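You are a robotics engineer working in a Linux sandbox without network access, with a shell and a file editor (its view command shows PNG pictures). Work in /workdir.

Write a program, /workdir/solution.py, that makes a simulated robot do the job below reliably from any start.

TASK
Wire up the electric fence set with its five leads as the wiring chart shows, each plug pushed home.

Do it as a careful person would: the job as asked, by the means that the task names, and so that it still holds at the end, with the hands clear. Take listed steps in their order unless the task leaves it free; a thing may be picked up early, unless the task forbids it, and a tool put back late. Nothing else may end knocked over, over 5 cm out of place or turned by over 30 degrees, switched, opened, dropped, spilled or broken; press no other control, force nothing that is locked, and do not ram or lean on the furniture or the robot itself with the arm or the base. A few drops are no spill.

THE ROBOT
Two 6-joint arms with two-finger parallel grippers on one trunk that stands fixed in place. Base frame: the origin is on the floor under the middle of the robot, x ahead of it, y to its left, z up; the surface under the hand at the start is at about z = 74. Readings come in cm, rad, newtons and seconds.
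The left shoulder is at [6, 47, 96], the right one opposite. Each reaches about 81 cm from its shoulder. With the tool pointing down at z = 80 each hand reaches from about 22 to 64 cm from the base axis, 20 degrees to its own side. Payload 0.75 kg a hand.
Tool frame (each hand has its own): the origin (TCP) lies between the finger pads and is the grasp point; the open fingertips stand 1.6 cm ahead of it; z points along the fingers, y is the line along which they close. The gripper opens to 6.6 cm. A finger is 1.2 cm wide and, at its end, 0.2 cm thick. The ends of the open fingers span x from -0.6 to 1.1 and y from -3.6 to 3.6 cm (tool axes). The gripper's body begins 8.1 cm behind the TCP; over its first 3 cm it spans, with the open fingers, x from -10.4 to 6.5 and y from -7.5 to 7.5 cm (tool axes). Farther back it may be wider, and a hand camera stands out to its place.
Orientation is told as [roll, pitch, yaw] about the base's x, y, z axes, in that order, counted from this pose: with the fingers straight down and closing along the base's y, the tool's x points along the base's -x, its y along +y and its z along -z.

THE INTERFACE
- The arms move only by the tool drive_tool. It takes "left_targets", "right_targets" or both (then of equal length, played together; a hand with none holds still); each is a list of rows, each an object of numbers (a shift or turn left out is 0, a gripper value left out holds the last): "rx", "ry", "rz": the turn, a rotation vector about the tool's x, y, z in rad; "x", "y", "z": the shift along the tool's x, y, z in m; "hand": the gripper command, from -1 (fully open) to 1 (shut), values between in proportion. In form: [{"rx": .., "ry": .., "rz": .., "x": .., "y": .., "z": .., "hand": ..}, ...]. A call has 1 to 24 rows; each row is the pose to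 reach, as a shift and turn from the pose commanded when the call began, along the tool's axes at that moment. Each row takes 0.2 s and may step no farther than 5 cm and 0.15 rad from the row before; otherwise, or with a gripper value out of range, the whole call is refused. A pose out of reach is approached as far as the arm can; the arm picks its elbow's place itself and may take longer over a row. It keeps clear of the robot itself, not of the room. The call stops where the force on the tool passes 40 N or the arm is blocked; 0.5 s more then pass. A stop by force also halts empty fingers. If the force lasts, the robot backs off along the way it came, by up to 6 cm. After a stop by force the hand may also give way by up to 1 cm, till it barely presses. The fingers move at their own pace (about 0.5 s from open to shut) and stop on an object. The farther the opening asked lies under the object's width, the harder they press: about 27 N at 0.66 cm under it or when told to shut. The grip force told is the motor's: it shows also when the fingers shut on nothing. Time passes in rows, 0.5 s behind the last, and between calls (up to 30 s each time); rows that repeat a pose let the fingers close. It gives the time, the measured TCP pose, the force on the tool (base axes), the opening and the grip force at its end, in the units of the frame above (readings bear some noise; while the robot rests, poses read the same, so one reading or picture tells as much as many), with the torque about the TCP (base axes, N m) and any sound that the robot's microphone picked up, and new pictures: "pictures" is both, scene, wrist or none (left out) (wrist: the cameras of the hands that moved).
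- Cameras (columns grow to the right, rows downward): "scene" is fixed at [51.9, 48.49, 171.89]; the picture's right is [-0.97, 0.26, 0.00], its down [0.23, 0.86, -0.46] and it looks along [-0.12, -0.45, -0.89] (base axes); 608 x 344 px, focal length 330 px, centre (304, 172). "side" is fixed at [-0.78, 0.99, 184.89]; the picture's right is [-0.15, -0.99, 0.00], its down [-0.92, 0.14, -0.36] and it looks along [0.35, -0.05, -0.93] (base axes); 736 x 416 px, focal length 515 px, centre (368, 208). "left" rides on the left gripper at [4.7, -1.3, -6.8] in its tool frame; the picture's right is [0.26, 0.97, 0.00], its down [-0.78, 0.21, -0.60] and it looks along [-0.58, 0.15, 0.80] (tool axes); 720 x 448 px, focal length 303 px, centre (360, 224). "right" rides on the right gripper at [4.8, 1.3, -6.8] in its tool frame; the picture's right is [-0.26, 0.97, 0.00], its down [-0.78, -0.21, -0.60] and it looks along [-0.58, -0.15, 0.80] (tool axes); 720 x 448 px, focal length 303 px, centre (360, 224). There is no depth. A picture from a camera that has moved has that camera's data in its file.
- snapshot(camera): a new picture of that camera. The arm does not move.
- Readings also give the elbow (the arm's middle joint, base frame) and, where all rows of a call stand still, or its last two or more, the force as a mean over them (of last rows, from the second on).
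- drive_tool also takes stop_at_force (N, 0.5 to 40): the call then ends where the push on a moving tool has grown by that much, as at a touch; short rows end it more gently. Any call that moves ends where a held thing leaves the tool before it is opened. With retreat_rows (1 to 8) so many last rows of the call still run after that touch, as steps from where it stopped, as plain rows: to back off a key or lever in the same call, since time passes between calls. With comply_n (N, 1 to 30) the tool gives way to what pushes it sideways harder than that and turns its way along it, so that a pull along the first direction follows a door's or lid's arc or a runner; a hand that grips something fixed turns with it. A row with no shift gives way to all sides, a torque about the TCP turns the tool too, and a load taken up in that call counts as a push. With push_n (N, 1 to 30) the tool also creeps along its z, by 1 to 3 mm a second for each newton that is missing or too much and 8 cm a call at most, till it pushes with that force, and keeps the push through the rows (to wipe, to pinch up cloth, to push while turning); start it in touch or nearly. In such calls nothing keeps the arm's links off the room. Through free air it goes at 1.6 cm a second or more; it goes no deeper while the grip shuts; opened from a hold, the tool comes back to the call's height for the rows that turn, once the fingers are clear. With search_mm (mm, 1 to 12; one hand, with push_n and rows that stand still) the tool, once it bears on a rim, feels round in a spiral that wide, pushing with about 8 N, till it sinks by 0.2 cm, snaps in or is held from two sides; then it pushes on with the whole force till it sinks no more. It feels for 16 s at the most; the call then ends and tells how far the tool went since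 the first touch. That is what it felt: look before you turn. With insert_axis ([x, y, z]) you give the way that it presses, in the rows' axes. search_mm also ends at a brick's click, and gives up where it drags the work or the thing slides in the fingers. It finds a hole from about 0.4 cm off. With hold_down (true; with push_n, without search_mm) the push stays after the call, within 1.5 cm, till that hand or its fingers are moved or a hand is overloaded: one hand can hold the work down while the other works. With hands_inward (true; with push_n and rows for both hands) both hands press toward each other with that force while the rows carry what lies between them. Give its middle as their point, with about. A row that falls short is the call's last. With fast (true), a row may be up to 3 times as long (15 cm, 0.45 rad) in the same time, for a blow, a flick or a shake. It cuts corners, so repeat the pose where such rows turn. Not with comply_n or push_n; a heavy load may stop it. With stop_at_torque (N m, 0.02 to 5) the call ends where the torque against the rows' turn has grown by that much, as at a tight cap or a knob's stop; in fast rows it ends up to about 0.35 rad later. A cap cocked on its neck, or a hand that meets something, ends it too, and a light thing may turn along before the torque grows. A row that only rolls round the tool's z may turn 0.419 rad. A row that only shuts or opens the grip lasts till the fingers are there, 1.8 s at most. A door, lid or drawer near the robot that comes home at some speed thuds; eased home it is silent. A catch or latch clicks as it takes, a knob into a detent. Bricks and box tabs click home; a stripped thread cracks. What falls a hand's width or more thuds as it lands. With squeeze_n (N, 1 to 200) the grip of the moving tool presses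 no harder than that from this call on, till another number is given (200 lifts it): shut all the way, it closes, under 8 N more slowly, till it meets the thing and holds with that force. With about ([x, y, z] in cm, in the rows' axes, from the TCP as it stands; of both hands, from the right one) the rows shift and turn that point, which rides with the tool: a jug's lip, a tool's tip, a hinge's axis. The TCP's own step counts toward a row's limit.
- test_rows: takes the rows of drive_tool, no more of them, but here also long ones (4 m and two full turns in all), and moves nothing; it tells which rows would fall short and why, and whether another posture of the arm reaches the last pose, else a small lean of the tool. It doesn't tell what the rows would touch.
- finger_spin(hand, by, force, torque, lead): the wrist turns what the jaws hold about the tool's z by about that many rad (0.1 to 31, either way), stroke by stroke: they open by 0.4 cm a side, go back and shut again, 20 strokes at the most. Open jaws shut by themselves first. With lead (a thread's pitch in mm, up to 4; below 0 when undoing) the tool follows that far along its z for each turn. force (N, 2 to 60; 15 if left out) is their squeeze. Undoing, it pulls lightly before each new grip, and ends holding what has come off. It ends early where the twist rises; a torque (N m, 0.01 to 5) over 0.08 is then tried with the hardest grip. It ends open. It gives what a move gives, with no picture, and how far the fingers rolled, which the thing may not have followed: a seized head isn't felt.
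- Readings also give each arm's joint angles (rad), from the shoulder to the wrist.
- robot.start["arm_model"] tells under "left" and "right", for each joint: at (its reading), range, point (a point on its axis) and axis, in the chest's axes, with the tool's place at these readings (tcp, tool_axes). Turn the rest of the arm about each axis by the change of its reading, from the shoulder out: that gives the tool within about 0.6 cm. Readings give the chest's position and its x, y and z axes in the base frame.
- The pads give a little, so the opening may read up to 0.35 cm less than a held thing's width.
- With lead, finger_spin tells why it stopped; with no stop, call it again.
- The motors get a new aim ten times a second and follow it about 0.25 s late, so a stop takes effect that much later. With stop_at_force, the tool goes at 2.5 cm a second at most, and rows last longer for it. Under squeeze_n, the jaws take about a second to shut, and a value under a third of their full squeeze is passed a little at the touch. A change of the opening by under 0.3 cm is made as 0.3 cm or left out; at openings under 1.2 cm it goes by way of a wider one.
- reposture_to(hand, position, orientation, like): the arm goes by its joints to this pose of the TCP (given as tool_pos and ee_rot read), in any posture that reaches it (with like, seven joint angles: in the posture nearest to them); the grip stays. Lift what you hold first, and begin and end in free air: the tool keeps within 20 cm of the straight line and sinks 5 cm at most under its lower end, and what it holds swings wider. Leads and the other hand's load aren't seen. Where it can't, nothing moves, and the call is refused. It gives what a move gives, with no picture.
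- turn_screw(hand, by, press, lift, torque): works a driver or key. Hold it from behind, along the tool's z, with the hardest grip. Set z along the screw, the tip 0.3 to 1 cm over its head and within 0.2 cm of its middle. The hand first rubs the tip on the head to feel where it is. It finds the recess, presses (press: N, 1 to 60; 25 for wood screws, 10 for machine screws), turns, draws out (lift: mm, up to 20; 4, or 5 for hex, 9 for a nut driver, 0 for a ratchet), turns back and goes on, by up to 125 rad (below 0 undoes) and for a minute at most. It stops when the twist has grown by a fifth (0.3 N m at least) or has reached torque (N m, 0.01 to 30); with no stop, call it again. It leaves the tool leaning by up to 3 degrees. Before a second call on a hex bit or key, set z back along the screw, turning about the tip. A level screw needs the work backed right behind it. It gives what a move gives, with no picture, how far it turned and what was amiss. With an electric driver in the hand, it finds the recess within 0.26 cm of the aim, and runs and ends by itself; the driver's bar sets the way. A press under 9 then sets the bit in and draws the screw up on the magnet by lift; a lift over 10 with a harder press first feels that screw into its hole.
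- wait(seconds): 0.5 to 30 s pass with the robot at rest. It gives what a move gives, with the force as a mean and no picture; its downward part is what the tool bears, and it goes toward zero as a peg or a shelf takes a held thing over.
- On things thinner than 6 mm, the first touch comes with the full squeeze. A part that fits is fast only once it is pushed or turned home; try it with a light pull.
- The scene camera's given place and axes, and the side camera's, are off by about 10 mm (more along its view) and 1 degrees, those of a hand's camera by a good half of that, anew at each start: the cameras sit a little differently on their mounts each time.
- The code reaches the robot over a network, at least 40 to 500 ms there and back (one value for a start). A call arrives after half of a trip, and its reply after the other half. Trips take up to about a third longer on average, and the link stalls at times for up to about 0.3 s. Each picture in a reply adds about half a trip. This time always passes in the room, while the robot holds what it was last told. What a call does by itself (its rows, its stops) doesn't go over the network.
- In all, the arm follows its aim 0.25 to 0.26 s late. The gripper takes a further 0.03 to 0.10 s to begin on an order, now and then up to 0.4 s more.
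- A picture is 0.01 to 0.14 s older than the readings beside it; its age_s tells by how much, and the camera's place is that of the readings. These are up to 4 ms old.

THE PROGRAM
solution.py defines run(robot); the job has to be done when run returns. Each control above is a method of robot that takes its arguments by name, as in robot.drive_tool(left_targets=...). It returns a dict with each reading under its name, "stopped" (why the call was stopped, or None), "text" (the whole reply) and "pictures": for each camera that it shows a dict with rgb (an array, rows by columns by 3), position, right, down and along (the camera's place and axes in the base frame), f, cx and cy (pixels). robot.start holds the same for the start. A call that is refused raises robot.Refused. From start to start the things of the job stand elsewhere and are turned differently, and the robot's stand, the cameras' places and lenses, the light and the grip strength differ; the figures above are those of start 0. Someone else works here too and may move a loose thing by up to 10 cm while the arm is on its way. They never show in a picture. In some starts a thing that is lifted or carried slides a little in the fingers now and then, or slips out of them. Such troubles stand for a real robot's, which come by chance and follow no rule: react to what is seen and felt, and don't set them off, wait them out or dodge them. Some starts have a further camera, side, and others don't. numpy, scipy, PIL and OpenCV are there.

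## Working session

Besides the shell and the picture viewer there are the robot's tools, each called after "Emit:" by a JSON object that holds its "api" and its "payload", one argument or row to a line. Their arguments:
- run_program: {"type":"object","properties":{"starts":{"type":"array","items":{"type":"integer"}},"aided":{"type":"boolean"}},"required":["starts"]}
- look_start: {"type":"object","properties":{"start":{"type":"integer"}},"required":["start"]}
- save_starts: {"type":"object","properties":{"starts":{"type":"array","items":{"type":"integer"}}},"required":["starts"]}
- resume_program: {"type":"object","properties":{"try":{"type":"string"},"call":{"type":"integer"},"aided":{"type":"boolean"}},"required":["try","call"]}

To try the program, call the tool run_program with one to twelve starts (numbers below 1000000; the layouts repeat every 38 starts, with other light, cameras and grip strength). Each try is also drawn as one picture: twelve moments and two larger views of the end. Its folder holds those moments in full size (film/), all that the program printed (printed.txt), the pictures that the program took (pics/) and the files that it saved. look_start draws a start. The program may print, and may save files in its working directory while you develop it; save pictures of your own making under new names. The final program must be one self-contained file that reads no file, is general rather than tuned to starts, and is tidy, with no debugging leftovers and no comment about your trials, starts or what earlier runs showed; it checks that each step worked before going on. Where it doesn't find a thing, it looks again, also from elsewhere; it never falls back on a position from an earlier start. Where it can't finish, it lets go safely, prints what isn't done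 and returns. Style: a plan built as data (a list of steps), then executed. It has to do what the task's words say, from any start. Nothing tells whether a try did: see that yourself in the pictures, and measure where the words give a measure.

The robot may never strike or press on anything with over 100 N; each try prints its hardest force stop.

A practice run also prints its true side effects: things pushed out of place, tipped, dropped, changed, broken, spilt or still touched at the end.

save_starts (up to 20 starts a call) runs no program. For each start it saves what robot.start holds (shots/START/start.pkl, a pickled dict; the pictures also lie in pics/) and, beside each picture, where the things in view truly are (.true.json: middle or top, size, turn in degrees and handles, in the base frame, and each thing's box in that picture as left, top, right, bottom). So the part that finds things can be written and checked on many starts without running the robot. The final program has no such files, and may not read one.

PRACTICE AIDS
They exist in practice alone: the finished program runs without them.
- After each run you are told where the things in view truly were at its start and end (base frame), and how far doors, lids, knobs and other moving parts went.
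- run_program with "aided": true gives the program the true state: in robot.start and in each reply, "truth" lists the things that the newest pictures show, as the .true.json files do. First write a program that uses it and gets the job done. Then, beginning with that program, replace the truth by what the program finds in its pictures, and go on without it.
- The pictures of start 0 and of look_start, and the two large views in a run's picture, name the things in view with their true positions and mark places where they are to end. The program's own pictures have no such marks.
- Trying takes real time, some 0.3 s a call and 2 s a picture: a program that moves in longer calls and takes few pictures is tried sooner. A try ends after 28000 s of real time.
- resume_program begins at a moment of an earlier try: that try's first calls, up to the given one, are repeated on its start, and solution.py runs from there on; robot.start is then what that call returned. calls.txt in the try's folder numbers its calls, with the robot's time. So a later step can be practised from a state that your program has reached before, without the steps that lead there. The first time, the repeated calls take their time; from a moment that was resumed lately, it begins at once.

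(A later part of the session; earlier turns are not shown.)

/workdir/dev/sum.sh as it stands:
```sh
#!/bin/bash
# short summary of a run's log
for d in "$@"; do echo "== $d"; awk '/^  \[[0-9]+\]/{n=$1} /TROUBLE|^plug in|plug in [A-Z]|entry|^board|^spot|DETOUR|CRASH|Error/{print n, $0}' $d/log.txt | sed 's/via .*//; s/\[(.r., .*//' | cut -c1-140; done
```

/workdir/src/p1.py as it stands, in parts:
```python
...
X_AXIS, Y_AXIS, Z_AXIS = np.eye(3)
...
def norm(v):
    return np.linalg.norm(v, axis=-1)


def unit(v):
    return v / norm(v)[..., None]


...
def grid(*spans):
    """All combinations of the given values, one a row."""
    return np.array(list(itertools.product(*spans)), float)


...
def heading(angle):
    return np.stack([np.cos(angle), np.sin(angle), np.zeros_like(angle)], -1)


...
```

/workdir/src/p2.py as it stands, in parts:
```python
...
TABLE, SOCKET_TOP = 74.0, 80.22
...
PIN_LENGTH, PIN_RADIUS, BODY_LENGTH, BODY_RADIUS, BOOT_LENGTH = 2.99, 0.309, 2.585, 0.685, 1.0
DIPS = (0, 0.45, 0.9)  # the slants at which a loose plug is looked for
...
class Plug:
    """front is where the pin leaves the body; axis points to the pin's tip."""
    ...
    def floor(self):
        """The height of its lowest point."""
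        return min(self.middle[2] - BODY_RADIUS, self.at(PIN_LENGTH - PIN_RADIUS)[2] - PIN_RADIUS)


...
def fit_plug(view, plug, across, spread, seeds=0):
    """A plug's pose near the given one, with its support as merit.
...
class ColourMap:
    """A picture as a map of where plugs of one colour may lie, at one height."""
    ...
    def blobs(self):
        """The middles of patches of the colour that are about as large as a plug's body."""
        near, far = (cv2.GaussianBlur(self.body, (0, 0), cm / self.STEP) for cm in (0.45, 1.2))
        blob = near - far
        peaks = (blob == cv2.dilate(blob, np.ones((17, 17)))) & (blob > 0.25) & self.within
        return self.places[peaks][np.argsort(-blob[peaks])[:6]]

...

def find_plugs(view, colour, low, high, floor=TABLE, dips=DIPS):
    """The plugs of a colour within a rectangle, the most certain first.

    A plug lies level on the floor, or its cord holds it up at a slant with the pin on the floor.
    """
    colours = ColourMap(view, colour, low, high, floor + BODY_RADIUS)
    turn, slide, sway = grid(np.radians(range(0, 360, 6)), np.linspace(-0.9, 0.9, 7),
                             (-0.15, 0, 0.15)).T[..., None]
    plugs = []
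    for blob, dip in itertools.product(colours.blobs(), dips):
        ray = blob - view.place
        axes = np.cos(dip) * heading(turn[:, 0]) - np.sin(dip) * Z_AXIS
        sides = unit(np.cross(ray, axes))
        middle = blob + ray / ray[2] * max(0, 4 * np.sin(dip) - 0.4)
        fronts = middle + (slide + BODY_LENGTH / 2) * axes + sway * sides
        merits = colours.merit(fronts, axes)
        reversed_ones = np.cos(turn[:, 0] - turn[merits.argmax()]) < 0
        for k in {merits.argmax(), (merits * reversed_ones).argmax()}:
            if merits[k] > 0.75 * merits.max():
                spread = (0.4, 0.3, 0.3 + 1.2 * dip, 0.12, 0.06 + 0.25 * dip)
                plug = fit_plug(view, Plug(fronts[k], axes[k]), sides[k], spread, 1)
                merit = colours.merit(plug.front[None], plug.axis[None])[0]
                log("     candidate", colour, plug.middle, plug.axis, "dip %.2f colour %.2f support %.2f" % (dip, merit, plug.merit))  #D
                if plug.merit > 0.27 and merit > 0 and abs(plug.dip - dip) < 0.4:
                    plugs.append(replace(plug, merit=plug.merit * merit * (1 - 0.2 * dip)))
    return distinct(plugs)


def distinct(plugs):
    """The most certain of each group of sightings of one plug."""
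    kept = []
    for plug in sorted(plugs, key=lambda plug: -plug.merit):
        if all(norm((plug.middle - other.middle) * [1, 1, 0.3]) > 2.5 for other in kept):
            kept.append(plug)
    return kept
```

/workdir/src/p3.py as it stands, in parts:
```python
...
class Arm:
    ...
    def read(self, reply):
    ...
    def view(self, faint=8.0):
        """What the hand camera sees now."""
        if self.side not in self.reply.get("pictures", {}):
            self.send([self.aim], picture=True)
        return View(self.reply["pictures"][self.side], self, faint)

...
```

View /workdir/dev/t.png

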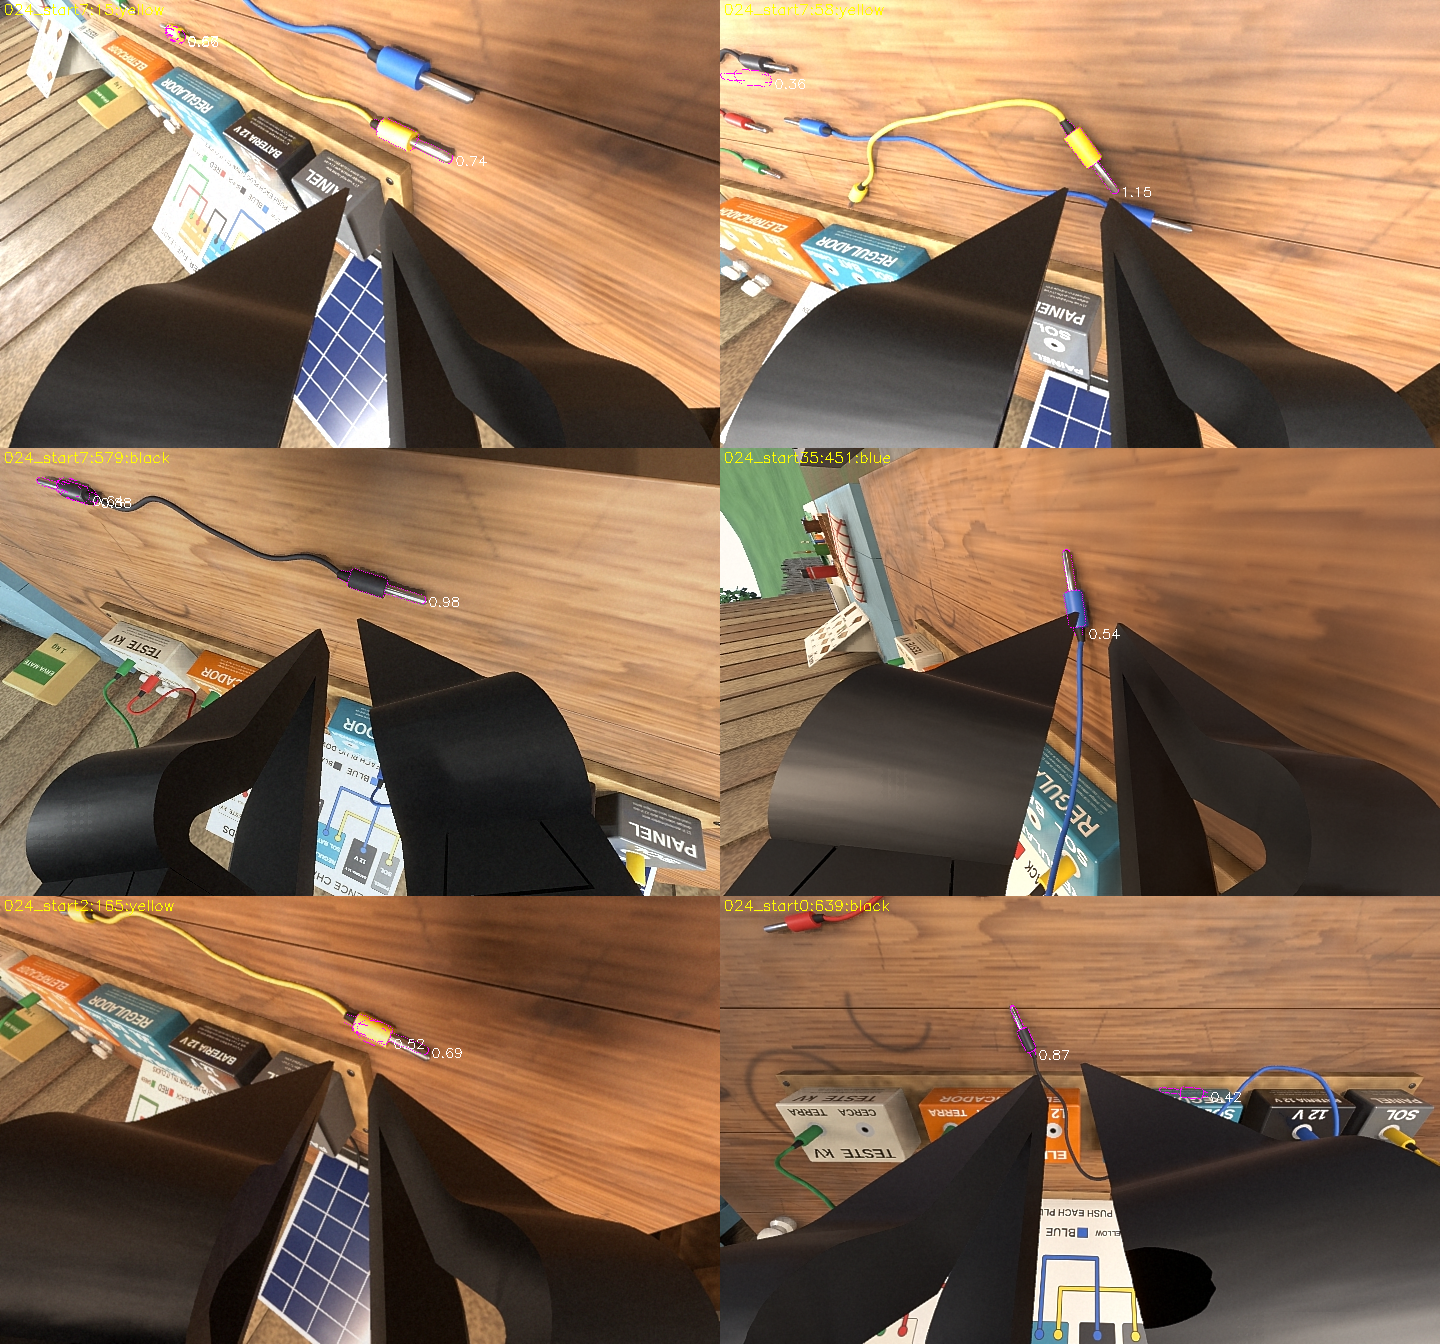

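```bash
cd /workdir && python - <<'EOF'
p='src/p2.py'; s=open(p).read()
old=s[s.index('def find_plugs('):]
new='''def find_plugs(view, colour, low, high, floor=TABLE, dips=DIPS):
    """The plugs of a colour within a rectangle, the most certain first.

    A plug lies level on the floor, or its cord holds it up at a slant with the pin on the floor.
    """
    colours = ColourMap(view, colour, low, high, floor + BODY_RADIUS)
    turn, slide, sway = grid(np.radians(range(0, 360, 6)), np.linspace(-0.9, 0.9, 7),
                             (-0.15, 0, 0.15)).T[..., None]

    def readings(blob, dip):
        ray = blob - view.place
        axes = np.cos(dip) * heading(turn[:, 0]) - np.sin(dip) * Z_AXIS
        sides = unit(np.cross(ray, axes))
        middle = blob + ray / ray[2] * max(0, 4 * np.sin(dip) - 0.4)
        fronts = middle + (slide + BODY_LENGTH / 2) * axes + sway * sides
        merits = colours.merit(fronts, axes)
        reversed_ones = np.cos(turn[:, 0] - turn[merits.argmax()]) < 0
        for k in {merits.argmax(), (merits * reversed_ones).argmax()}:
            if merits[k] > 0.75 * merits.max():
                spread = (0.4, 0.3, 0.3 + 1.2 * dip, 0.12, 0.06 + 0.25 * dip)
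                plug = fit_plug(view, Plug(fronts[k], axes[k]), sides[k], spread, 1)
                merit = colours.merit(plug.front[None], plug.axis[None])[0]
                log("     candidate", colour, plug.middle, plug.axis, "dip %.2f colour %.2f support %.2f" % (dip, merit, plug.merit))  #D
                if plug.merit > 0.27 and merit > 0 and abs(plug.dip - dip) < 0.4:
                    yield replace(plug, merit=plug.merit * merit * (1 - 0.2 * dip))

    plugs = []
    for blob in colours.blobs():
        plugs += by_merit(plug for dip in dips for plug in readings(blob, dip))[:1]
    return distinct(plugs)


def by_merit(plugs):
    return sorted(plugs, key=lambda plug: -plug.merit)


def distinct(plugs):
    """The most certain of each group of sightings of one plug."""
    kept = []
    for plug in by_merit(plugs):
        if all(norm((plug.middle - other.middle)[:2]) > 4 for other in kept):
            kept.append(plug)
    return kept

'''
s=s.replace(old,new); open(p,'w').write(s)
EOF
dev/sum.sh runs/024_start* | grep -v "^\[[0-9]*\] *entry\|spot" | head -120
```

```text
== runs/024_start0
[12] board [50.06 27.28 -0.  ] {'left': array([ 0.73,  0.98, -1.86]), 'right': array([ 0.81,  0.62, -3.05])} 
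[13] plug in blue BATERIA 12 V left [45.57 37.56 74.64]
[56] blue plug in BATERIA 12 V: home
[57] plug in blue REGULADOR BAT left [40.57 -5.67 74.53]
[196] TROUBLE the pin does not find the hole
[210] TROUBLE the pin does not find the hole
[212] plug in blue REGULADOR BAT right [33.5  -1.84 74.43]
[250] TROUBLE the blue plug does not sit well in the fingers
[267] TROUBLE the blue plug does not sit well in the fingers
[270] plug in blue REGULADOR BAT right [32.19  6.34 74.4 ]
[317] blue plug in REGULADOR BAT: home
[318] plug in green TESTE TERRA right [ 42.42 -53.6   74.77]
[352] green plug in TESTE TERRA: home
[353] plug in green ELETRIFICADOR TERRA right [ 40.78 -18.22  74.66]
[419] green plug in ELETRIFICADOR TERRA: home
[421] plug in yellow REGULADOR SOL left [37.19  2.11 74.48]
[490] yellow plug in REGULADOR SOL: home
[491] plug in yellow PAINEL SOL left [41.99 31.14 74.39]
[519] TROUBLE the yellow plug does not sit well in the fingers
[528] TROUBLE the yellow plug does not sit well in the fingers
[529] plug in yellow PAINEL SOL left [36.04 24.2  74.73]
[561] TROUBLE the yellow plug does not sit well in the fingers
[574] TROUBLE the yellow plug does not sit well in the fingers
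[575] plug in yellow PAINEL SOL left [28.86 15.18 74.96]
[602] yellow plug in PAINEL SOL: home
[604] plug in black REGULADOR CARGA right [28.97  6.19 74.59]
[638] black plug in REGULADOR CARGA: home
[639] plug in black ELETRIFICADOR 12 V right [ 40.54 -16.42  74.53]
[676] black plug in ELETRIFICADOR 12 V: home
[677] plug in red TESTE CERCA right [ 28.4  -37.38  74.51]
[724] red plug in TESTE CERCA: home
[725] plug in red ELETRIFICADOR CERCA right [ 34.82 -17.25  74.65]
[761] red plug in ELETRIFICADOR CERCA: home
== runs/024_start2
[12] board [50.06 27.62  0.  ] {'left': array([ 0.66, -0.99,  2.6 ]), 'right': array([-0.91,  1.12,  0.31])} 
[14] plug in green ELETRIFICADOR TERRA right [42.37 -6.15 74.87]
[39] green plug in ELETRIFICADOR TERRA: NOT home
[40] plug in green TESTE TERRA right [ 40.72 -45.55  74.65]
[70] TROUBLE the green plug does not sit well in the fingers
[80] TROUBLE the green plug does not sit well in the fingers
[81] plug in green TESTE TERRA right [ 37.25 -42.57  74.4 ]
[119] green plug in TESTE TERRA: home
[121] plug in yellow REGULADOR SOL left [37.68 -2.3  74.59]
[150] TROUBLE the yellow plug does not sit well in the fingers
[163] TROUBLE the yellow plug does not sit well in the fingers
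[164] plug in yellow PAINEL SOL left [41.49 34.13 74.52]
[210] yellow plug in PAINEL SOL: home
[212] plug in yellow REGULADOR SOL right [39.93  6.18 74.83]
[243] TROUBLE the yellow plug does not sit well in the fingers
[264] TROUBLE the yellow plug does not sit well in the fingers
[266] plug in yellow REGULADOR SOL left [36.79 12.17 74.08]
[300] yellow plug in REGULADOR SOL: NOT home
[301] plug in blue REGULADOR BAT left [33.79 -0.2  74.6 ]
[336] blue plug in REGULADOR BAT: home
[337] plug in blue BATERIA 12 V left [38.81 22.35 74.56]
[367] TROUBLE the blue plug does not sit well in the fingers
[378] TROUBLE the blue plug does not sit well in the fingers
[379] plug in blue BATERIA 12 V left [34.32 18.39 74.62]
[409] TROUBLE the blue plug does not sit well in the fingers
[420] TROUBLE the blue plug does not sit well in the fingers
[421] plug in blue BATERIA 12 V left [35.23 17.61 74.67]
[454] TROUBLE the blue plug does not sit well in the fingers
[465] TROUBLE the blue plug does not sit well in the fingers
[467] plug in red TESTE CERCA right [ 27.24 -48.08  74.67]
[480] TROUBLE the socket does not show
[493] TROUBLE the socket does not show
[497] plug in red ELETRIFICADOR CERCA right [ 29.75 -12.63  74.55]
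[529] red plug in ELETRIFICADOR CERCA: home
[530] plug in red TESTE CERCA right [ 40.19 -38.03  74.4 ]
[559] TROUBLE the red plug does not sit well in the fingers
[568] TROUBLE the red plug does not sit well in the fingers
[569] plug in red TESTE CERCA right [ 34.63 -37.16  74.76]
[596] TROUBLE the red plug does not sit well in the fingers
[605] TROUBLE the red plug does not sit well in the fingers
[606] plug in black ELETRIFICADOR 12 V right [ 26.71 -29.05  74.75]
[637] black plug in ELETRIFICADOR 12 V: home
[639] plug in black REGULADOR CARGA left [38.69  0.35 74.7 ]
[642] TROUBLE the black plug is no longer where it lay
[645] TROUBLE the black plug is no longer where it lay
[647] plug in black REGULADOR CARGA right [38.63  0.66 74.71]
[694] black plug in REGULADOR CARGA: home
== runs/024_start35
[12] board [49.85 37.66 -0.  ] {'left': array([ 2.52, -3.75, -0.56]), 'right': array([-1.2 ,  0.16,  1.57])} 
[14] plug in green TESTE TERRA right [ 38.64 -33.68  74.61]
[40] TROUBLE the green plug does not sit well in the fingers
[49] TROUBLE the green plug does not sit well in the fingers
[51] plug in green TESTE TERRA right [ 38.45 -27.48  74.73]
[90] green plug in TESTE TERRA: home
[91] plug in green ELETRIFICADOR TERRA right [41.93 -7.26 74.61]
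[130] green plug in ELETRIFICADOR TERRA: home
[132] plug in yellow REGULADOR SOL left [36.56  8.21 74.59]
[161] yellow plug in REGULADOR SOL: home
[162] plug in yellow PAINEL SOL left [38.91 38.15 74.71]
[192] TROUBLE the yellow plug does not sit well in the fingers
[202] TROUBLE the yellow plug does not sit well in the fingers
[203] plug in yellow PAINEL SOL left [34.09 31.1  74.57]
[244] yellow plug in PAINEL SOL: home
[246] plug in red TESTE CERCA right [ 25.38 -35.9   74.62]
[291] red plug in TESTE CERCA: home
[292] plug in red ELETRIFICADOR CERCA right [36.46 -5.74 74.56]
[322] red plug in ELETRIFICADOR CERCA: home
[325] plug in black ELETRIFICADOR 12 V right [ 26.81 -17.84  74.81]
[373] black plug in ELETRIFICADOR 12 V: home
[375] plug in black REGULADOR CARGA left [39.01 10.86 74.94]
[409] black plug in REGULADOR CARGA: home
[411] plug in blue BATERIA 12 V left [22.58 37.66 74.85]
[449] blue plug in BATERIA 12 V: home
[450] plug in blue REGULADOR BAT left [31.72 10.83 74.68]
[491] blue plug in REGULADOR BAT: home
== runs/024_start7
[13] board [60.02 22.4   0.  ] {'left': array([ 2.96, -2.11, -1.03]), 'right': array([ 0.83, -1.28,  4.34])} 
[14] plug in yellow PAINEL SOL left [51.99 27.55 74.46]
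[46] TROUBLE the yellow plug does not sit well in the fingers
[56] TROUBLE the yellow plug does not sit well in the fingers
[57] plug in yellow PAINEL SOL left [41.64 24.12 74.79]
[86] yellow plug in PAINEL SOL: home
[88] plug in yellow REGULADOR SOL right [53.79  0.06 74.75]
[177] yellow plug in REGULADOR SOL: NOT home
[178] plug in green ELETRIFICADOR TERRA right [ 49.87 -23.45  74.71]
```

```bash
cd /workdir && grep -v "candidate" runs/024_start35/log.txt | sed -n 20,150p | sed 's/ q=\[[^]]*\]//' | cut -c1-230
```

```text
loose green [(array([ 38.76, -33.37,  74.67]), np.float64(0.99)), (array([41.01, -0.09, 74.53]), np.float64(0.89))]
  [13] t=37 l n=13 p=[ 33.94  49.91 103.69] e=[-0.02 -0.1  -0.9 ] F=[ 3  0 -2] w=1.29   
  [14] t=40 r n=11 p=[ 35.77 -17.96 104.18] e=[-0.41 -0.47 -0.05] F=[-6 -6 -4] w=1.36 PIC  
found green [(array([ 38.64, -33.68,  74.61]), array([-0.06, -1.  , -0.02]), np.float64(1.0)), (array([40.79, -0.3 , 74.62]), array([ 0.08,  1.  , -0.  ]), np.float64(0.95))] expected [array([ 38.76, -33.37,  74.67]), array([41.01
   truth [('gre', [41.5, 0.9, 74.7], 176.0, 90), ('gre', [39.1, -34.4, 74.7], 176.0, 90)]
plug in green TESTE TERRA right [ 38.64 -33.68  74.61]
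  [15] t=44 r n=9 p=[ 30.98 -31.18  86.76] e=[-0.12  0.35 -0.16] F=[ 3  5 -2] w=1.36 PIC  
   size up [ 39.01 -34.03  74.51] [-0.08 -1.   -0.  ] -> [-0.06 -1.   -0.02] planes 0.85
   sized [ 39.05 -34.04  74.47] [-0.06 -1.   -0.02] 0.61
   truth [('gre', [41.5, 0.9, 74.7], 176.0, 90), ('gre', [39.1, -34.4, 74.7], 176.0, 90)]
grasp [80.  0.] cost 3.0
  [16] t=48 r n=15 p=[ 39.1  -33.13  80.29] e=[0.01 0.18 0.29] F=[-6 -4  2] w=2.85 PIC  
   refind [ 39.18 -33.38  74.58] [-0.09 -1.   -0.02] moved [0.13 0.66 0.11] 0.55 2
  [17] t=50 r n=3 p=[ 39.16 -33.05  77.27] e=[-0.1   0.    0.34] F=[-5 -3  1] w=2.85 PIC  
   refind [ 39.21 -33.42  74.6 ] [-0.09 -1.   -0.01] moved [ 0.03 -0.04  0.03] 0.52 2
  [18] t=52 r n=2 p=[ 39.26 -33.09  76.22] e=[-0.02 -0.01  0.47] F=[-4 -4  2] w=2.85   
  [19] t=53 r n=1 p=[ 39.25 -33.09  75.99] e=[0.43 0.28 0.58] F=[2 1 3] w=2.85   
  [20] t=54 r n=1 p=[ 39.19 -33.09  75.65] e=[0.37 0.32 0.47] F=[1 1 3] w=2.85   
  [21] t=55 r n=1 p=[ 39.19 -33.11  75.61] e=[0.36 0.33 0.66] F=[ 0  0 12] w=2.88   
   sunk, miss [-0.03  0.04 -0.07] up 0.06 Fz 11.5
  [22] t=56 r n=1 p=[ 39.19 -33.11  75.61] e=[0. 0. 0.] F=[-1  1  9] w=2.88   
  [23] t=58 r n=4 p=[ 39.18 -33.08  75.61] e=[-0.01  0.03  0.  ] F=[-1  0  4] w=1.24   
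  [24] t=60 r n=5 p=[ 38.94 -33.29  78.48] e=[-0.62 -0.41 -1.26] F=[-2  0 -4] w=1.24 PIC  
   held [ 1.49 -0.12  1.07] back 1.25 depth 1.01 angle 86.8 skew 0.6 tip [ 4.48 -0.09  1.24] 0.43
spot [ 38.28 -33.29  74.69] [ 0.77 -0.64  0.  ] cost 1.4
  [25] t=64 r n=10 p=[ 35.29 -30.26  78.75] e=[0.77 0.43 0.93] F=[1 2 2] w=1.24   
  [26] t=65 r n=2 p=[ 35.27 -30.33  78.71] e=[0.31 0.19 0.5 ] F=[1 2 2] w=1.31   
  [27] t=66 r n=5 p=[ 36.63 -32.15  76.44] e=[-0.21 -0.12  0.48] F=[-2 -3  3] w=1.31   
  [28] t=68 r n=2 p=[ 36.98 -32.16  75.39] e=[ 0.15 -0.12  0.43] F=[-5 -5  8] w=1.33   
  [29] t=69 r n=1 p=[ 37.02 -32.14  75.38] e=[ 0.16 -0.19  0.59] F=[-7 -6 15] w=1.36   
   sunk, miss [ 0.59 -0.07 -0.33] up 0.63 Fz 15.1
  [30] t=70 r n=1 p=[ 37.12 -32.03  75.41] e=[0.1  0.11 0.03] F=[-1  0  4] w=1.33   
  [31] t=72 r n=3 p=[ 37.03 -31.95  75.41] e=[0.01 0.19 0.03] F=[-2 -2  2] w=1.27   
  [32] t=74 r n=5 p=[ 36.96 -31.96  78.34] e=[-0.08  0.24 -0.93] F=[ 3  4 -4] w=1.27 PIC  
   held [ 1.36 -0.08  1.61] back 1.29 depth 0.96 angle 59.9 skew 2.8 tip [3.95 0.06 3.11] 0.28
spot [ 39.78 -28.96  74.69] [ 0.94 -0.34  0.  ] cost 1.4
  [33] t=76 r n=4 p=[ 35.6  -27.5   78.56] e=[ 0.08 -0.19 -0.14] F=[ 3  5 -4] w=1.27   
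  [34] t=77 r n=2 p=[ 35.57 -27.36  78.61] e=[ 0.    0.07 -0.15] F=[ 3  4 -3] w=1.31   
  [35] t=79 r n=5 p=[ 37.81 -28.16  76.55] e=[-0.17  0.13  0.61] F=[-4 -3  3] w=1.31   
  [36] t=81 r n=3 p=[ 37.94 -28.23  75.41] e=[-0.03  0.07  0.48] F=[-5 -4  6] w=1.31   
  [37] t=82 r n=1 p=[ 38.07 -28.14  75.4 ] e=[0.1  0.13 0.61] F=[-7 -5 10] w=1.33   
   sunk, miss [ 0.46 -0.19 -0.46] up 0.65 Fz 10.1
  [38] t=83 r n=1 p=[ 38.12 -28.09  75.42] e=[0.05 0.05 0.02] F=[-2 -1  2] w=1.31   
  [39] t=84 r n=3 p=[ 38.14 -28.07  75.44] e=[0.07 0.07 0.04] F=[-2  0  1] w=1.27   
  [40] t=86 r n=5 p=[ 38.16 -27.99  78.53] e=[ 0.07  0.17 -0.8 ] F=[ 4  2 -5] w=1.27 PIC  
   held [ 1.36 -0.06  1.65] back 1.34 depth 0.90 angle 56.0 skew 2.8 tip [3.84 0.09 3.32] 0.25
TROUBLE the green plug does not sit well in the fingers
  [41] t=88 r n=3 p=[ 38.16 -28.01  80.99] e=[ 0.05  0.13 -0.41] F=[ 4  4 -5] w=1.27   
spot [ 39.78 -28.01  74.69] [ 0.94 -0.34  0.  ] cost 1.1
  [42] t=89 r n=2 p=[ 35.7  -26.51  78.77] e=[0.43 0.37 0.95] F=[1 2 2] w=1.27   
  [43] t=91 r n=2 p=[ 35.63 -26.52  78.64] e=[0.14 0.2  0.33] F=[2 1 0] w=1.31   
  [44] t=93 r n=5 p=[ 37.65 -27.64  76.1 ] e=[-0.33 -0.3   0.16] F=[-2 -4  4] w=1.31   
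  [45] t=94 r n=2 p=[ 38.04 -27.26  75.39] e=[0.07 0.09 0.46] F=[-5 -4  8] w=1.31   
  [46] t=95 r n=1 p=[ 38.12 -27.23  75.4 ] e=[0.47 0.51 0.83] F=[-5 -2 10] w=1.33   
   sunk, miss [ 0.51 -0.17 -0.43] up 0.65 Fz 10.1
  [47] t=96 r n=1 p=[ 38.12 -27.23  75.39] e=[ 0.    0.   -0.01] F=[-6 -5 11] w=1.33   
  [48] t=98 r n=3 p=[ 38.16 -27.19  75.42] e=[0.04 0.04 0.02] F=[-2 -3  2] w=2.83   
  [49] t=100 r n=4 p=[ 36.45 -26.61  79.23] e=[ 0.14 -0.   -0.92] F=[ 3  4 -5] w=2.83   
TROUBLE the green plug does not sit well in the fingers
  [50] t=105 r n=24 p=[ 35.82 -18.05 104.69] e=[-0.33 -0.15  0.44] F=[-4 -4 -4] w=1.33   
  [51] t=106 r n=1 p=[ 35.82 -18.02 104.71] e=[-0.33 -0.12  0.46] F=[-3 -3 -2] w=1.33 PIC  
found green [(array([ 38.45, -27.48,  74.73]), array([ 0.92, -0.39, -0.02]), np.float64(0.68)), (array([39.88, -2.13, 74.6 ]), array([ 0.63,  0.78, -0.01]), np.float64(0.65))] expected [array([ 38.64, -33.68,  74.61]), array([40.7
   truth [('gre', [41.1, -1.2, 74.7], 141.0, 90), ('gre', [39.9, -27.7, 74.7], -113.0, 90)]
plug in green TESTE TERRA right [ 38.45 -27.48  74.73]
  [52] t=110 r n=8 p=[ 35.58 -32.25  87.95] e=[0.26 0.37 0.64] F=[2 1 4] w=1.33 PIC  
   size up [ 39.38 -27.19  74.38] [ 0.87 -0.46  0.14] -> [ 0.92 -0.39 -0.01] planes 0.79
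   sized [ 39.32 -27.16  74.35] [ 0.92 -0.39 -0.02] 0.52
   truth [('gre', [41.1, -1.2, 74.7], 141.0, 90), ('gre', [39.9, -27.7, 74.7], -113.0, 90)]
grasp [55.  0.] cost 1.1
  [53] t=116 r n=24 p=[ 37.08 -26.35  79.53] e=[0.49 0.03 0.68] F=[ 1 -1  2] w=2.83   
  [54] t=117 r n=1 p=[ 37.04 -26.35  79.5 ] e=[0.45 0.03 0.65] F=[0 1 2] w=2.83 PIC  
   refind [ 38.97 -27.65  74.43] [ 0.91 -0.41  0.01] moved [-0.35 -0.5   0.08] 0.60 2
  [55] t=119 r n=4 p=[ 38.26 -27.48  76.8 ] e=[-0.17 -0.1   0.28] F=[-3 -3  3] w=2.83 PIC  
   refind [ 39.   -27.64  74.63] [ 0.91 -0.41  0.  ] moved [0.03 0.01 0.2 ] 0.55 2
  [56] t=121 r n=2 p=[ 38.51 -27.37  75.94] e=[0.03 0.02 0.41] F=[-4 -3  3] w=2.83   
  [57] t=122 r n=1 p=[ 38.55 -27.36  75.74] e=[ 0.22 -0.03  0.47] F=[-3 -2  3] w=2.83   
  [58] t=123 r n=1 p=[ 38.47 -27.35  75.51] e=[0.41 0.29 0.59] F=[-1 -1  2] w=2.83   
  [59] t=124 r n=1 p=[ 38.47 -27.32  75.39] e=[0.43 0.36 0.67] F=[-2 -3  6] w=2.85   
   sunk, miss [ 0.04 -0.08 -0.03] up 0.05 Fz 6.0
  [60] t=125 r n=1 p=[ 38.47 -27.32  75.39] e=[ 0. -0.  0.] F=[-2 -3  5] w=2.85   
  [61] t=127 r n=4 p=[ 38.47 -27.3   75.4 ] e=[0.   0.02 0.01] F=[-1 -2  0] w=1.27   
  [62] t=129 r n=5 p=[ 38.32 -27.38  78.53] e=[-0.1   0.03 -0.76] F=[ 5  4 -5] w=1.27 PIC  
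   held [ 1.09 -0.25  1.75] back 1.06 depth 1.11 angle 52.8 skew 0.3 tip [ 3.47 -0.23  3.56] 0.54
  [63] t=135 r n=24 p=[ 42.95 -31.28  86.55] e=[ 0.    0.29 -0.43] F=[ 4  4 -2] w=1.27   
  [64] t=137 r n=3 p=[ 43.45 -31.8   87.55] e=[-0.06  0.28 -0.43] F=[ 4  4 -3] w=1.27   
  [65] t=139 r n=5 p=[ 44.27 -28.84  87.21] e=[-0.17 -0.1   0.45] F=[-3 -4  1] w=1.27 PIC  
   held [ 1.1  -0.06  1.92] back 1.06 depth 1.29 angle 53.6 skew -0.1 tip [ 3.51 -0.06  3.69] 0.68
   ring [ 50.15 -33.36  80.02] moved [ 0.37 -1.02 -0.2 ] tilt [ 0.18 -0.08] 0.75
  [66] t=141 r n=6 p=[ 47.82 -31.58  85.92] e=[-0.16 -0.06  0.4 ] F=[-5 -3  2] w=1.27 PIC  
   held [ 1.12 -0.    1.84] back 1.09 depth 1.19 angle 53.1 skew -0.1 tip [ 3.52 -0.01  3.64] 0.65
   ring [ 50.16 -33.28  80.1 ] moved [-0.01  0.09  0.05] tilt [-0.1   0.02] 0.62
  [67] t=144 r n=3 p=[ 49.32 -33.02  85.64] e=[-0.13  0.17  0.36] F=[-6 -2  3] w=1.27   
  [68] t=145 r n=2 p=[ 49.35 -33.1   85.32] e=[0.31 0.3  0.62] F=[-1  0  2] w=1.27 PIC  
   held [ 1.23 -0.01  1.72] back 1.15 depth 1.12 angle 58.6 skew 0.6 tip [3.79 0.03 3.28] 0.64
   ring [ 50.17 -33.24  80.16] moved [0.02 0.04 0.07] tilt [ 0.2  -0.16] 0.61
  [69] t=146 r n=1 p=[ 49.55 -33.04  85.72] e=[0.51 0.19 0.69] F=[2 0 2] w=1.27   
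  [70] t=148 r n=2 p=[ 49.43 -33.11  85.62] e=[0.3  0.38 0.79] F=[1 2 3] w=1.27 PIC  
   held [ 1.16 -0.01  1.84] back 1.14 depth 1.16 angle 53.1 skew -0.1 tip [ 3.55 -0.01  3.64] 0.62
   ring [ 50.19 -33.3   80.16] moved [ 0.   -0.05 -0.  ] tilt [-0.04 -0.04] 0.76
  [71] t=149 r n=1 p=[ 49.27 -33.27  85.37] e=[-0.47 -0.17 -1.24] F=[-2  0 -4] w=1.27   
  [72] t=150 r n=2 p=[ 49.34 -33.24  85.67] e=[-0.39 -0.17 -0.73] F=[-2  0 -4] w=1.27 PIC  
   held [ 1.14 -0.02  1.82] back 1.11 depth 1.16 angle 53.1 skew -0.1 tip [ 3.53 -0.02  3.62] 0.61
   ring [ 50.19 -33.25  80.14] moved [ 0.    0.05 -0.02] tilt [ 0.07 -0.13] 0.70
   miss [ 0.58  1.18 -5.29] held back 0.00
  [73] t=152 r n=1 p=[ 49.45 -33.07  85.82] e=[-0.02 -0.04  0.68] F=[-4 -3  2] w=1.27   
   miss [-0.71 -0.78 -6.81] held back 0.00
  [74] t=153 r n=1 p=[ 49.54 -32.97  85.88] e=[0.47 0.28 0.96] F=[1 0 3] w=1.27   
   miss [-1.8  -2.13 -7.43] held back 0.00
  [75] t=154 r n=1 p=[ 49.44 -33.21  85.74] e=[0.29 0.23 0.76] F=[1 0 2] w=1.27   
   miss [-0.74  0.35 -6.03] held back 0.00
  [76] t=155 r n=1 p=[ 49.38 -33.25  85.62] e=[0.33 0.04 0.78] F=[2 0 3] w=1.27   
   miss [-0.15  0.68 -4.83] held back 0.00
  [77] t=156 r n=1 p=[ 49.31 -33.29  85.45] e=[ 0.23 -0.    0.69] F=[2 1 2] w=1.27   
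   miss [ 0.59  1.01 -3.12] held back 0.00
  [78] t=157 r n=1 p=[ 49.21 -33.28  85.31] e=[-0.2  -0.14  0.26] F=[-4 -3  2] w=1.27   
   miss [ 1.89  1.29 -1.68] held back 0.00
  [79] t=158 r n=1 p=[ 49.2  -33.3   85.13] e=[-0.16 -0.24  0.31] F=[-4 -3  3] w=1.27   
   miss [2.03 1.45 0.13] held back 0.00
  [80] t=160 r n=1 p=[ 49.29 -33.09  85.04] e=[-0.07 -0.    0.4 ] F=[-4 -3  3] w=1.27   
   miss [ 1.13 -0.67  1.03] held back 0.00
  [81] t=160 r n=1 p=[ 49.42 -33.12  84.85] e=[-0.04  0.01  0.43] F=[-4 -2  2] w=1.27   
   miss [-0.13 -0.44  2.94] held back 0.00
  [82] t=162 r n=1 p=[ 49.51 -33.16  84.63] e=[0.39 0.28 0.68] F=[1 0 3] w=1.27   
   miss [-1.11  0.09  5.12] held back 0.00
   entry depth 0.51
  [83] t=164 r n=8 p=[ 49.59 -33.16  83.96] e=[ 0.39  0.24 -0.06] F=[-2 -2  9] w=1.27   
   light push depth 1.17
  [84] t=168 r n=15 p=[ 49.67 -33.27  83.76] e=[ 0.16 -0.03  0.35] F=[-5 -4 27] w=1.27   
   push 24 front over hole [ 3.72 -0.84 16.64] False
  [85] t=172 r n=15 p=[ 49.51 -33.31  81.84] e=[-0.1   0.02 -1.4 ] F=[-1 -4 33] w=1.27   heard: snap
   push 28 front over hole [ 2.65 -1.14 -2.31] True
```

```bash
cd /workdir && for r in runs/024_start*; do echo $r; grep -B1 "   push 2" $r/log.txt | grep -v "^--" | sed 's/ q=\[[^]]*\]//; s/ e=\[[^]]*\]//; s/front over hole//' | paste - - | cut -c1-170; done
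```

```text
runs/024_start0
  [50] t=91 l n=15 p=[48.77 16.88 81.37] F=[-8  9 26] w=1.28   heard: snap	   push 24  [ 1.62  1.1  -2.14] True
  [311] t=420 r n=15 p=[49.28  0.78 82.03] F=[ 2  2 18] w=1.26   heard: snap	   push 24  [ 1.21  0.08 -0.09] True
  [347] t=479 r n=15 p=[ 49.29 -42.17  82.16] F=[-5  1 28] w=1.26   heard: snap	   push 24  [ 1.66 -0.98 -1.48] True
  [414] t=572 r n=15 p=[ 49.39 -25.68  82.18] F=[-6 -3 29] w=1.26   heard: snap	   push 24  [ 2.26  0.36 -0.73] True
  [484] t=664 l n=15 p=[48.59  6.   81.29] F=[-2  4 23] w=1.26   heard: snap	   push 24  [ 1.48  1.   -2.73] True
  [597] t=832 l n=15 p=[48.57 27.26 81.54] F=[-5  6 25] w=1.26   heard: snap	   push 24  [ 0.68  1.16 -1.74] True
  [632] t=894 r n=15 p=[49.37 -4.22 81.85] F=[-10  -9  25] w=1.26   heard: snap	   push 24  [ 2.16  0.01 -1.39] True
  [670] t=951 r n=15 p=[ 49.5  -13.25  82.26] F=[-7 -7 24] w=1.26   heard: snap	   push 24  [ 1.61 -0.07 -1.11] True
  [719] t=1025 r n=15 p=[ 49.35 -36.38  82.22] F=[-6 -1 29] w=1.26   heard: snap	   push 24  [ 0.35 -0.14 -1.11] True
  [755] t=1086 r n=15 p=[ 49.39 -19.92  81.97] F=[ 2 -1 24] w=1.26   heard: snap	   push 24  [ 0.96  0.13 -0.79] True
runs/024_start2
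  [34] t=70 r n=15 p=[ 48.65 -25.52  82.12] F=[ 4 -2 19] w=1.26   	   push 24  [ 1.2  -0.06  7.45] False
  [35] t=72 r n=15 p=[ 48.64 -25.58  81.33] F=[-6 -2  5] w=1.26  stopped in row 6 (right hand): the force on the tool passed its limit at 40 N (the readings are from afte
  [114] t=185 r n=15 p=[ 48.63 -41.95  81.4 ] F=[-7 -2 29] w=1.28   heard: snap | stops so far: 1, the hardest at 40 N	   push 24  [ 2.36 -2.01 -1.94] True
  [205] t=319 l n=15 p=[49.6  28.34 81.76] F=[-6  4 26] w=1.26   heard: snap | stops so far: 1, the hardest at 40 N	   push 24  [ 2.75  0.98 -1.8 ] True
  [293] t=456 l n=15 p=[49.79  6.99 81.46] F=[-7  7 24] w=1.26   stops so far: 1, the hardest at 40 N	   push 24  [ 2.21  0.36 -0.15] False
  [294] t=459 l n=15 p=[49.77  7.03 81.43] F=[-2  3 31] w=1.28   stops so far: 1, the hardest at 40 N	   push 28  [ 2.51  0.55 -0.16] False
  [329] t=514 l n=15 p=[49.63  1.61 83.4 ] F=[-6  6 24] w=1.28   stops so far: 1, the hardest at 40 N	   push 24  [ 3.4  -0.37 17.79] False
  [330] t=517 l n=15 p=[49.46  1.75 81.46] F=[-9 13 32] w=1.26   heard: snap | stops so far: 1, the hardest at 40 N	   push 28  [ 2.05  0.8  -1.38] True
  [524] t=804 r n=15 p=[ 48.7  -19.71  81.55] F=[-6 -6 26] w=1.26   heard: snap | stops so far: 1, the hardest at 40 N	   push 24  [ 1.35  0.12 -1.87] True
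  [631] t=961 r n=15 p=[ 48.61 -12.97  81.55] F=[-4 -7 26] w=1.26   heard: snap | stops so far: 1, the hardest at 40 N	   push 24  [ 1.83  0.   -1.56] True
  [688] t=1061 r n=15 p=[48.87 -3.79 81.85] F=[-6 -9 26] w=1.26   heard: snap | stops so far: 1, the hardest at 40 N	   push 24  [ 0.6   0.93 -2.07] True
runs/024_start35
  [84] t=168 r n=15 p=[ 49.67 -33.27  83.76] F=[-5 -4 27] w=1.27   	   push 24  [ 3.72 -0.84 16.64] False
  [85] t=172 r n=15 p=[ 49.51 -33.31  81.84] F=[-1 -4 33] w=1.27   heard: snap	   push 28  [ 2.65 -1.14 -2.31] True
  [125] t=254 r n=15 p=[ 49.53 -16.49  82.01] F=[-2 -4 26] w=1.27   heard: snap	   push 24  [ 2.91 -0.53 -0.74] True
  [155] t=318 l n=15 p=[50.09 18.76 81.58] F=[-4  5 26] w=1.24   heard: snap	   push 24  [ 2.94  0.98 -1.45] True
  [239] t=466 l n=15 p=[49.69 40.16 81.75] F=[-11   4  29] w=1.27   heard: snap	   push 24  [ 2.07  2.64 -2.51] True
  [286] t=550 r n=15 p=[ 49.44 -27.28  81.94] F=[ 1 -1 24] w=1.27   heard: snap	   push 24  [ 0.84 -0.31 -0.49] True
  [316] t=619 r n=15 p=[ 49.73 -10.86  81.59] F=[-5 -9 24] w=1.27   heard: snap	   push 24  [ 1.68 -0.3  -1.44] True
  [367] t=714 r n=15 p=[49.68 -4.13 81.67] F=[-10 -14  26] w=1.27   heard: snap	   push 24  [ 1.94 -0.17 -0.33] True
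  [403] t=792 l n=15 p=[50.27  8.13 81.36] F=[-5  8 25] w=1.27   heard: snap	   push 24  [1.51 1.02 0.64] True
  [444] t=872 l n=15 p=[49.85 29.56 82.27] F=[ 2  4 24] w=1.27   heard: snap	   push 24  [2.59 2.58 0.54] True
  [484] t=953 l n=15 p=[50.2  13.35 83.44] F=[ 0  5 24] w=1.27   	   push 24  [ 4.18  0.53 18.01] False
  [485] t=957 l n=15 p=[50.07 13.47 81.57] F=[ 2  5 31] w=1.27   heard: snap	   push 28  [ 3.37  1.46 -0.38] True
runs/024_start7
  [79] t=139 l n=15 p=[58.89 23.5  81.59] F=[ 9 -1 14] w=1.3   	   push 24  [0.75 2.25 1.51] False
  [80] t=142 l n=15 p=[58.86 23.5  81.27] F=[ 9  4 30] w=1.3   heard: snap	   push 28  [ 0.64  2.43 -1.56] True
  [170] t=261 r n=15 p=[60.17  0.8  84.54] F=[-3 -4 25] w=1.3   	   push 24  [ 4.23  2.06 18.21] False
  [171] t=264 r n=15 p=[60.19  0.81 84.52] F=[-3 -8 32] w=1.3   	   push 28  [ 5.11  2.64 18.3 ] False
  [246] t=380 r n=15 p=[ 60.07 -47.18  82.29] F=[-10  -2  27] w=1.3   heard: snap	   push 24  [ 3.39  0.47 -1.08] True
  [285] t=449 r n=15 p=[ 60.83 -30.8   82.25] F=[-9 -5 21] w=1.12   heard: snap	   push 24  [ 5.18  0.76 -4.27] True
  [318] t=508 l n=15 p=[59.15 12.8  81.7 ] F=[-6  9 25] w=1.26   	   push 24  [0.86 0.7  1.24] False
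  [319] t=511 l n=15 p=[59.14 12.82 81.61] F=[ 4  4 30] w=1.26   	   push 28  [1.06 0.7  0.51] False
  [443] t=680 r n=15 p=[59.89 -4.38 83.57] F=[-3 -2 25] w=1.3   	   push 24  [ 3.23  1.95 12.85] False
  [444] t=683 r n=15 p=[59.86 -4.39 82.34] F=[-4 -7 30] w=1.3   heard: snap	   push 28  [3.57 2.28 0.93] True
  [476] t=740 r n=15 p=[ 59.86 -25.02  82.38] F=[-9 -5 25] w=1.3   heard: snap	   push 24  [1.8  1.63 0.44] True
  [563] t=870 r n=15 p=[ 60.21 -41.47  84.99] F=[-8 -2 26] w=1.3   	   push 24  [ 4.96  0.52 18.95] False
  [564] t=874 r n=15 p=[ 60.22 -41.47  84.94] F=[-8 -3 32] w=1.3   	   push 28  [ 5.83  0.67 18.77] False
```

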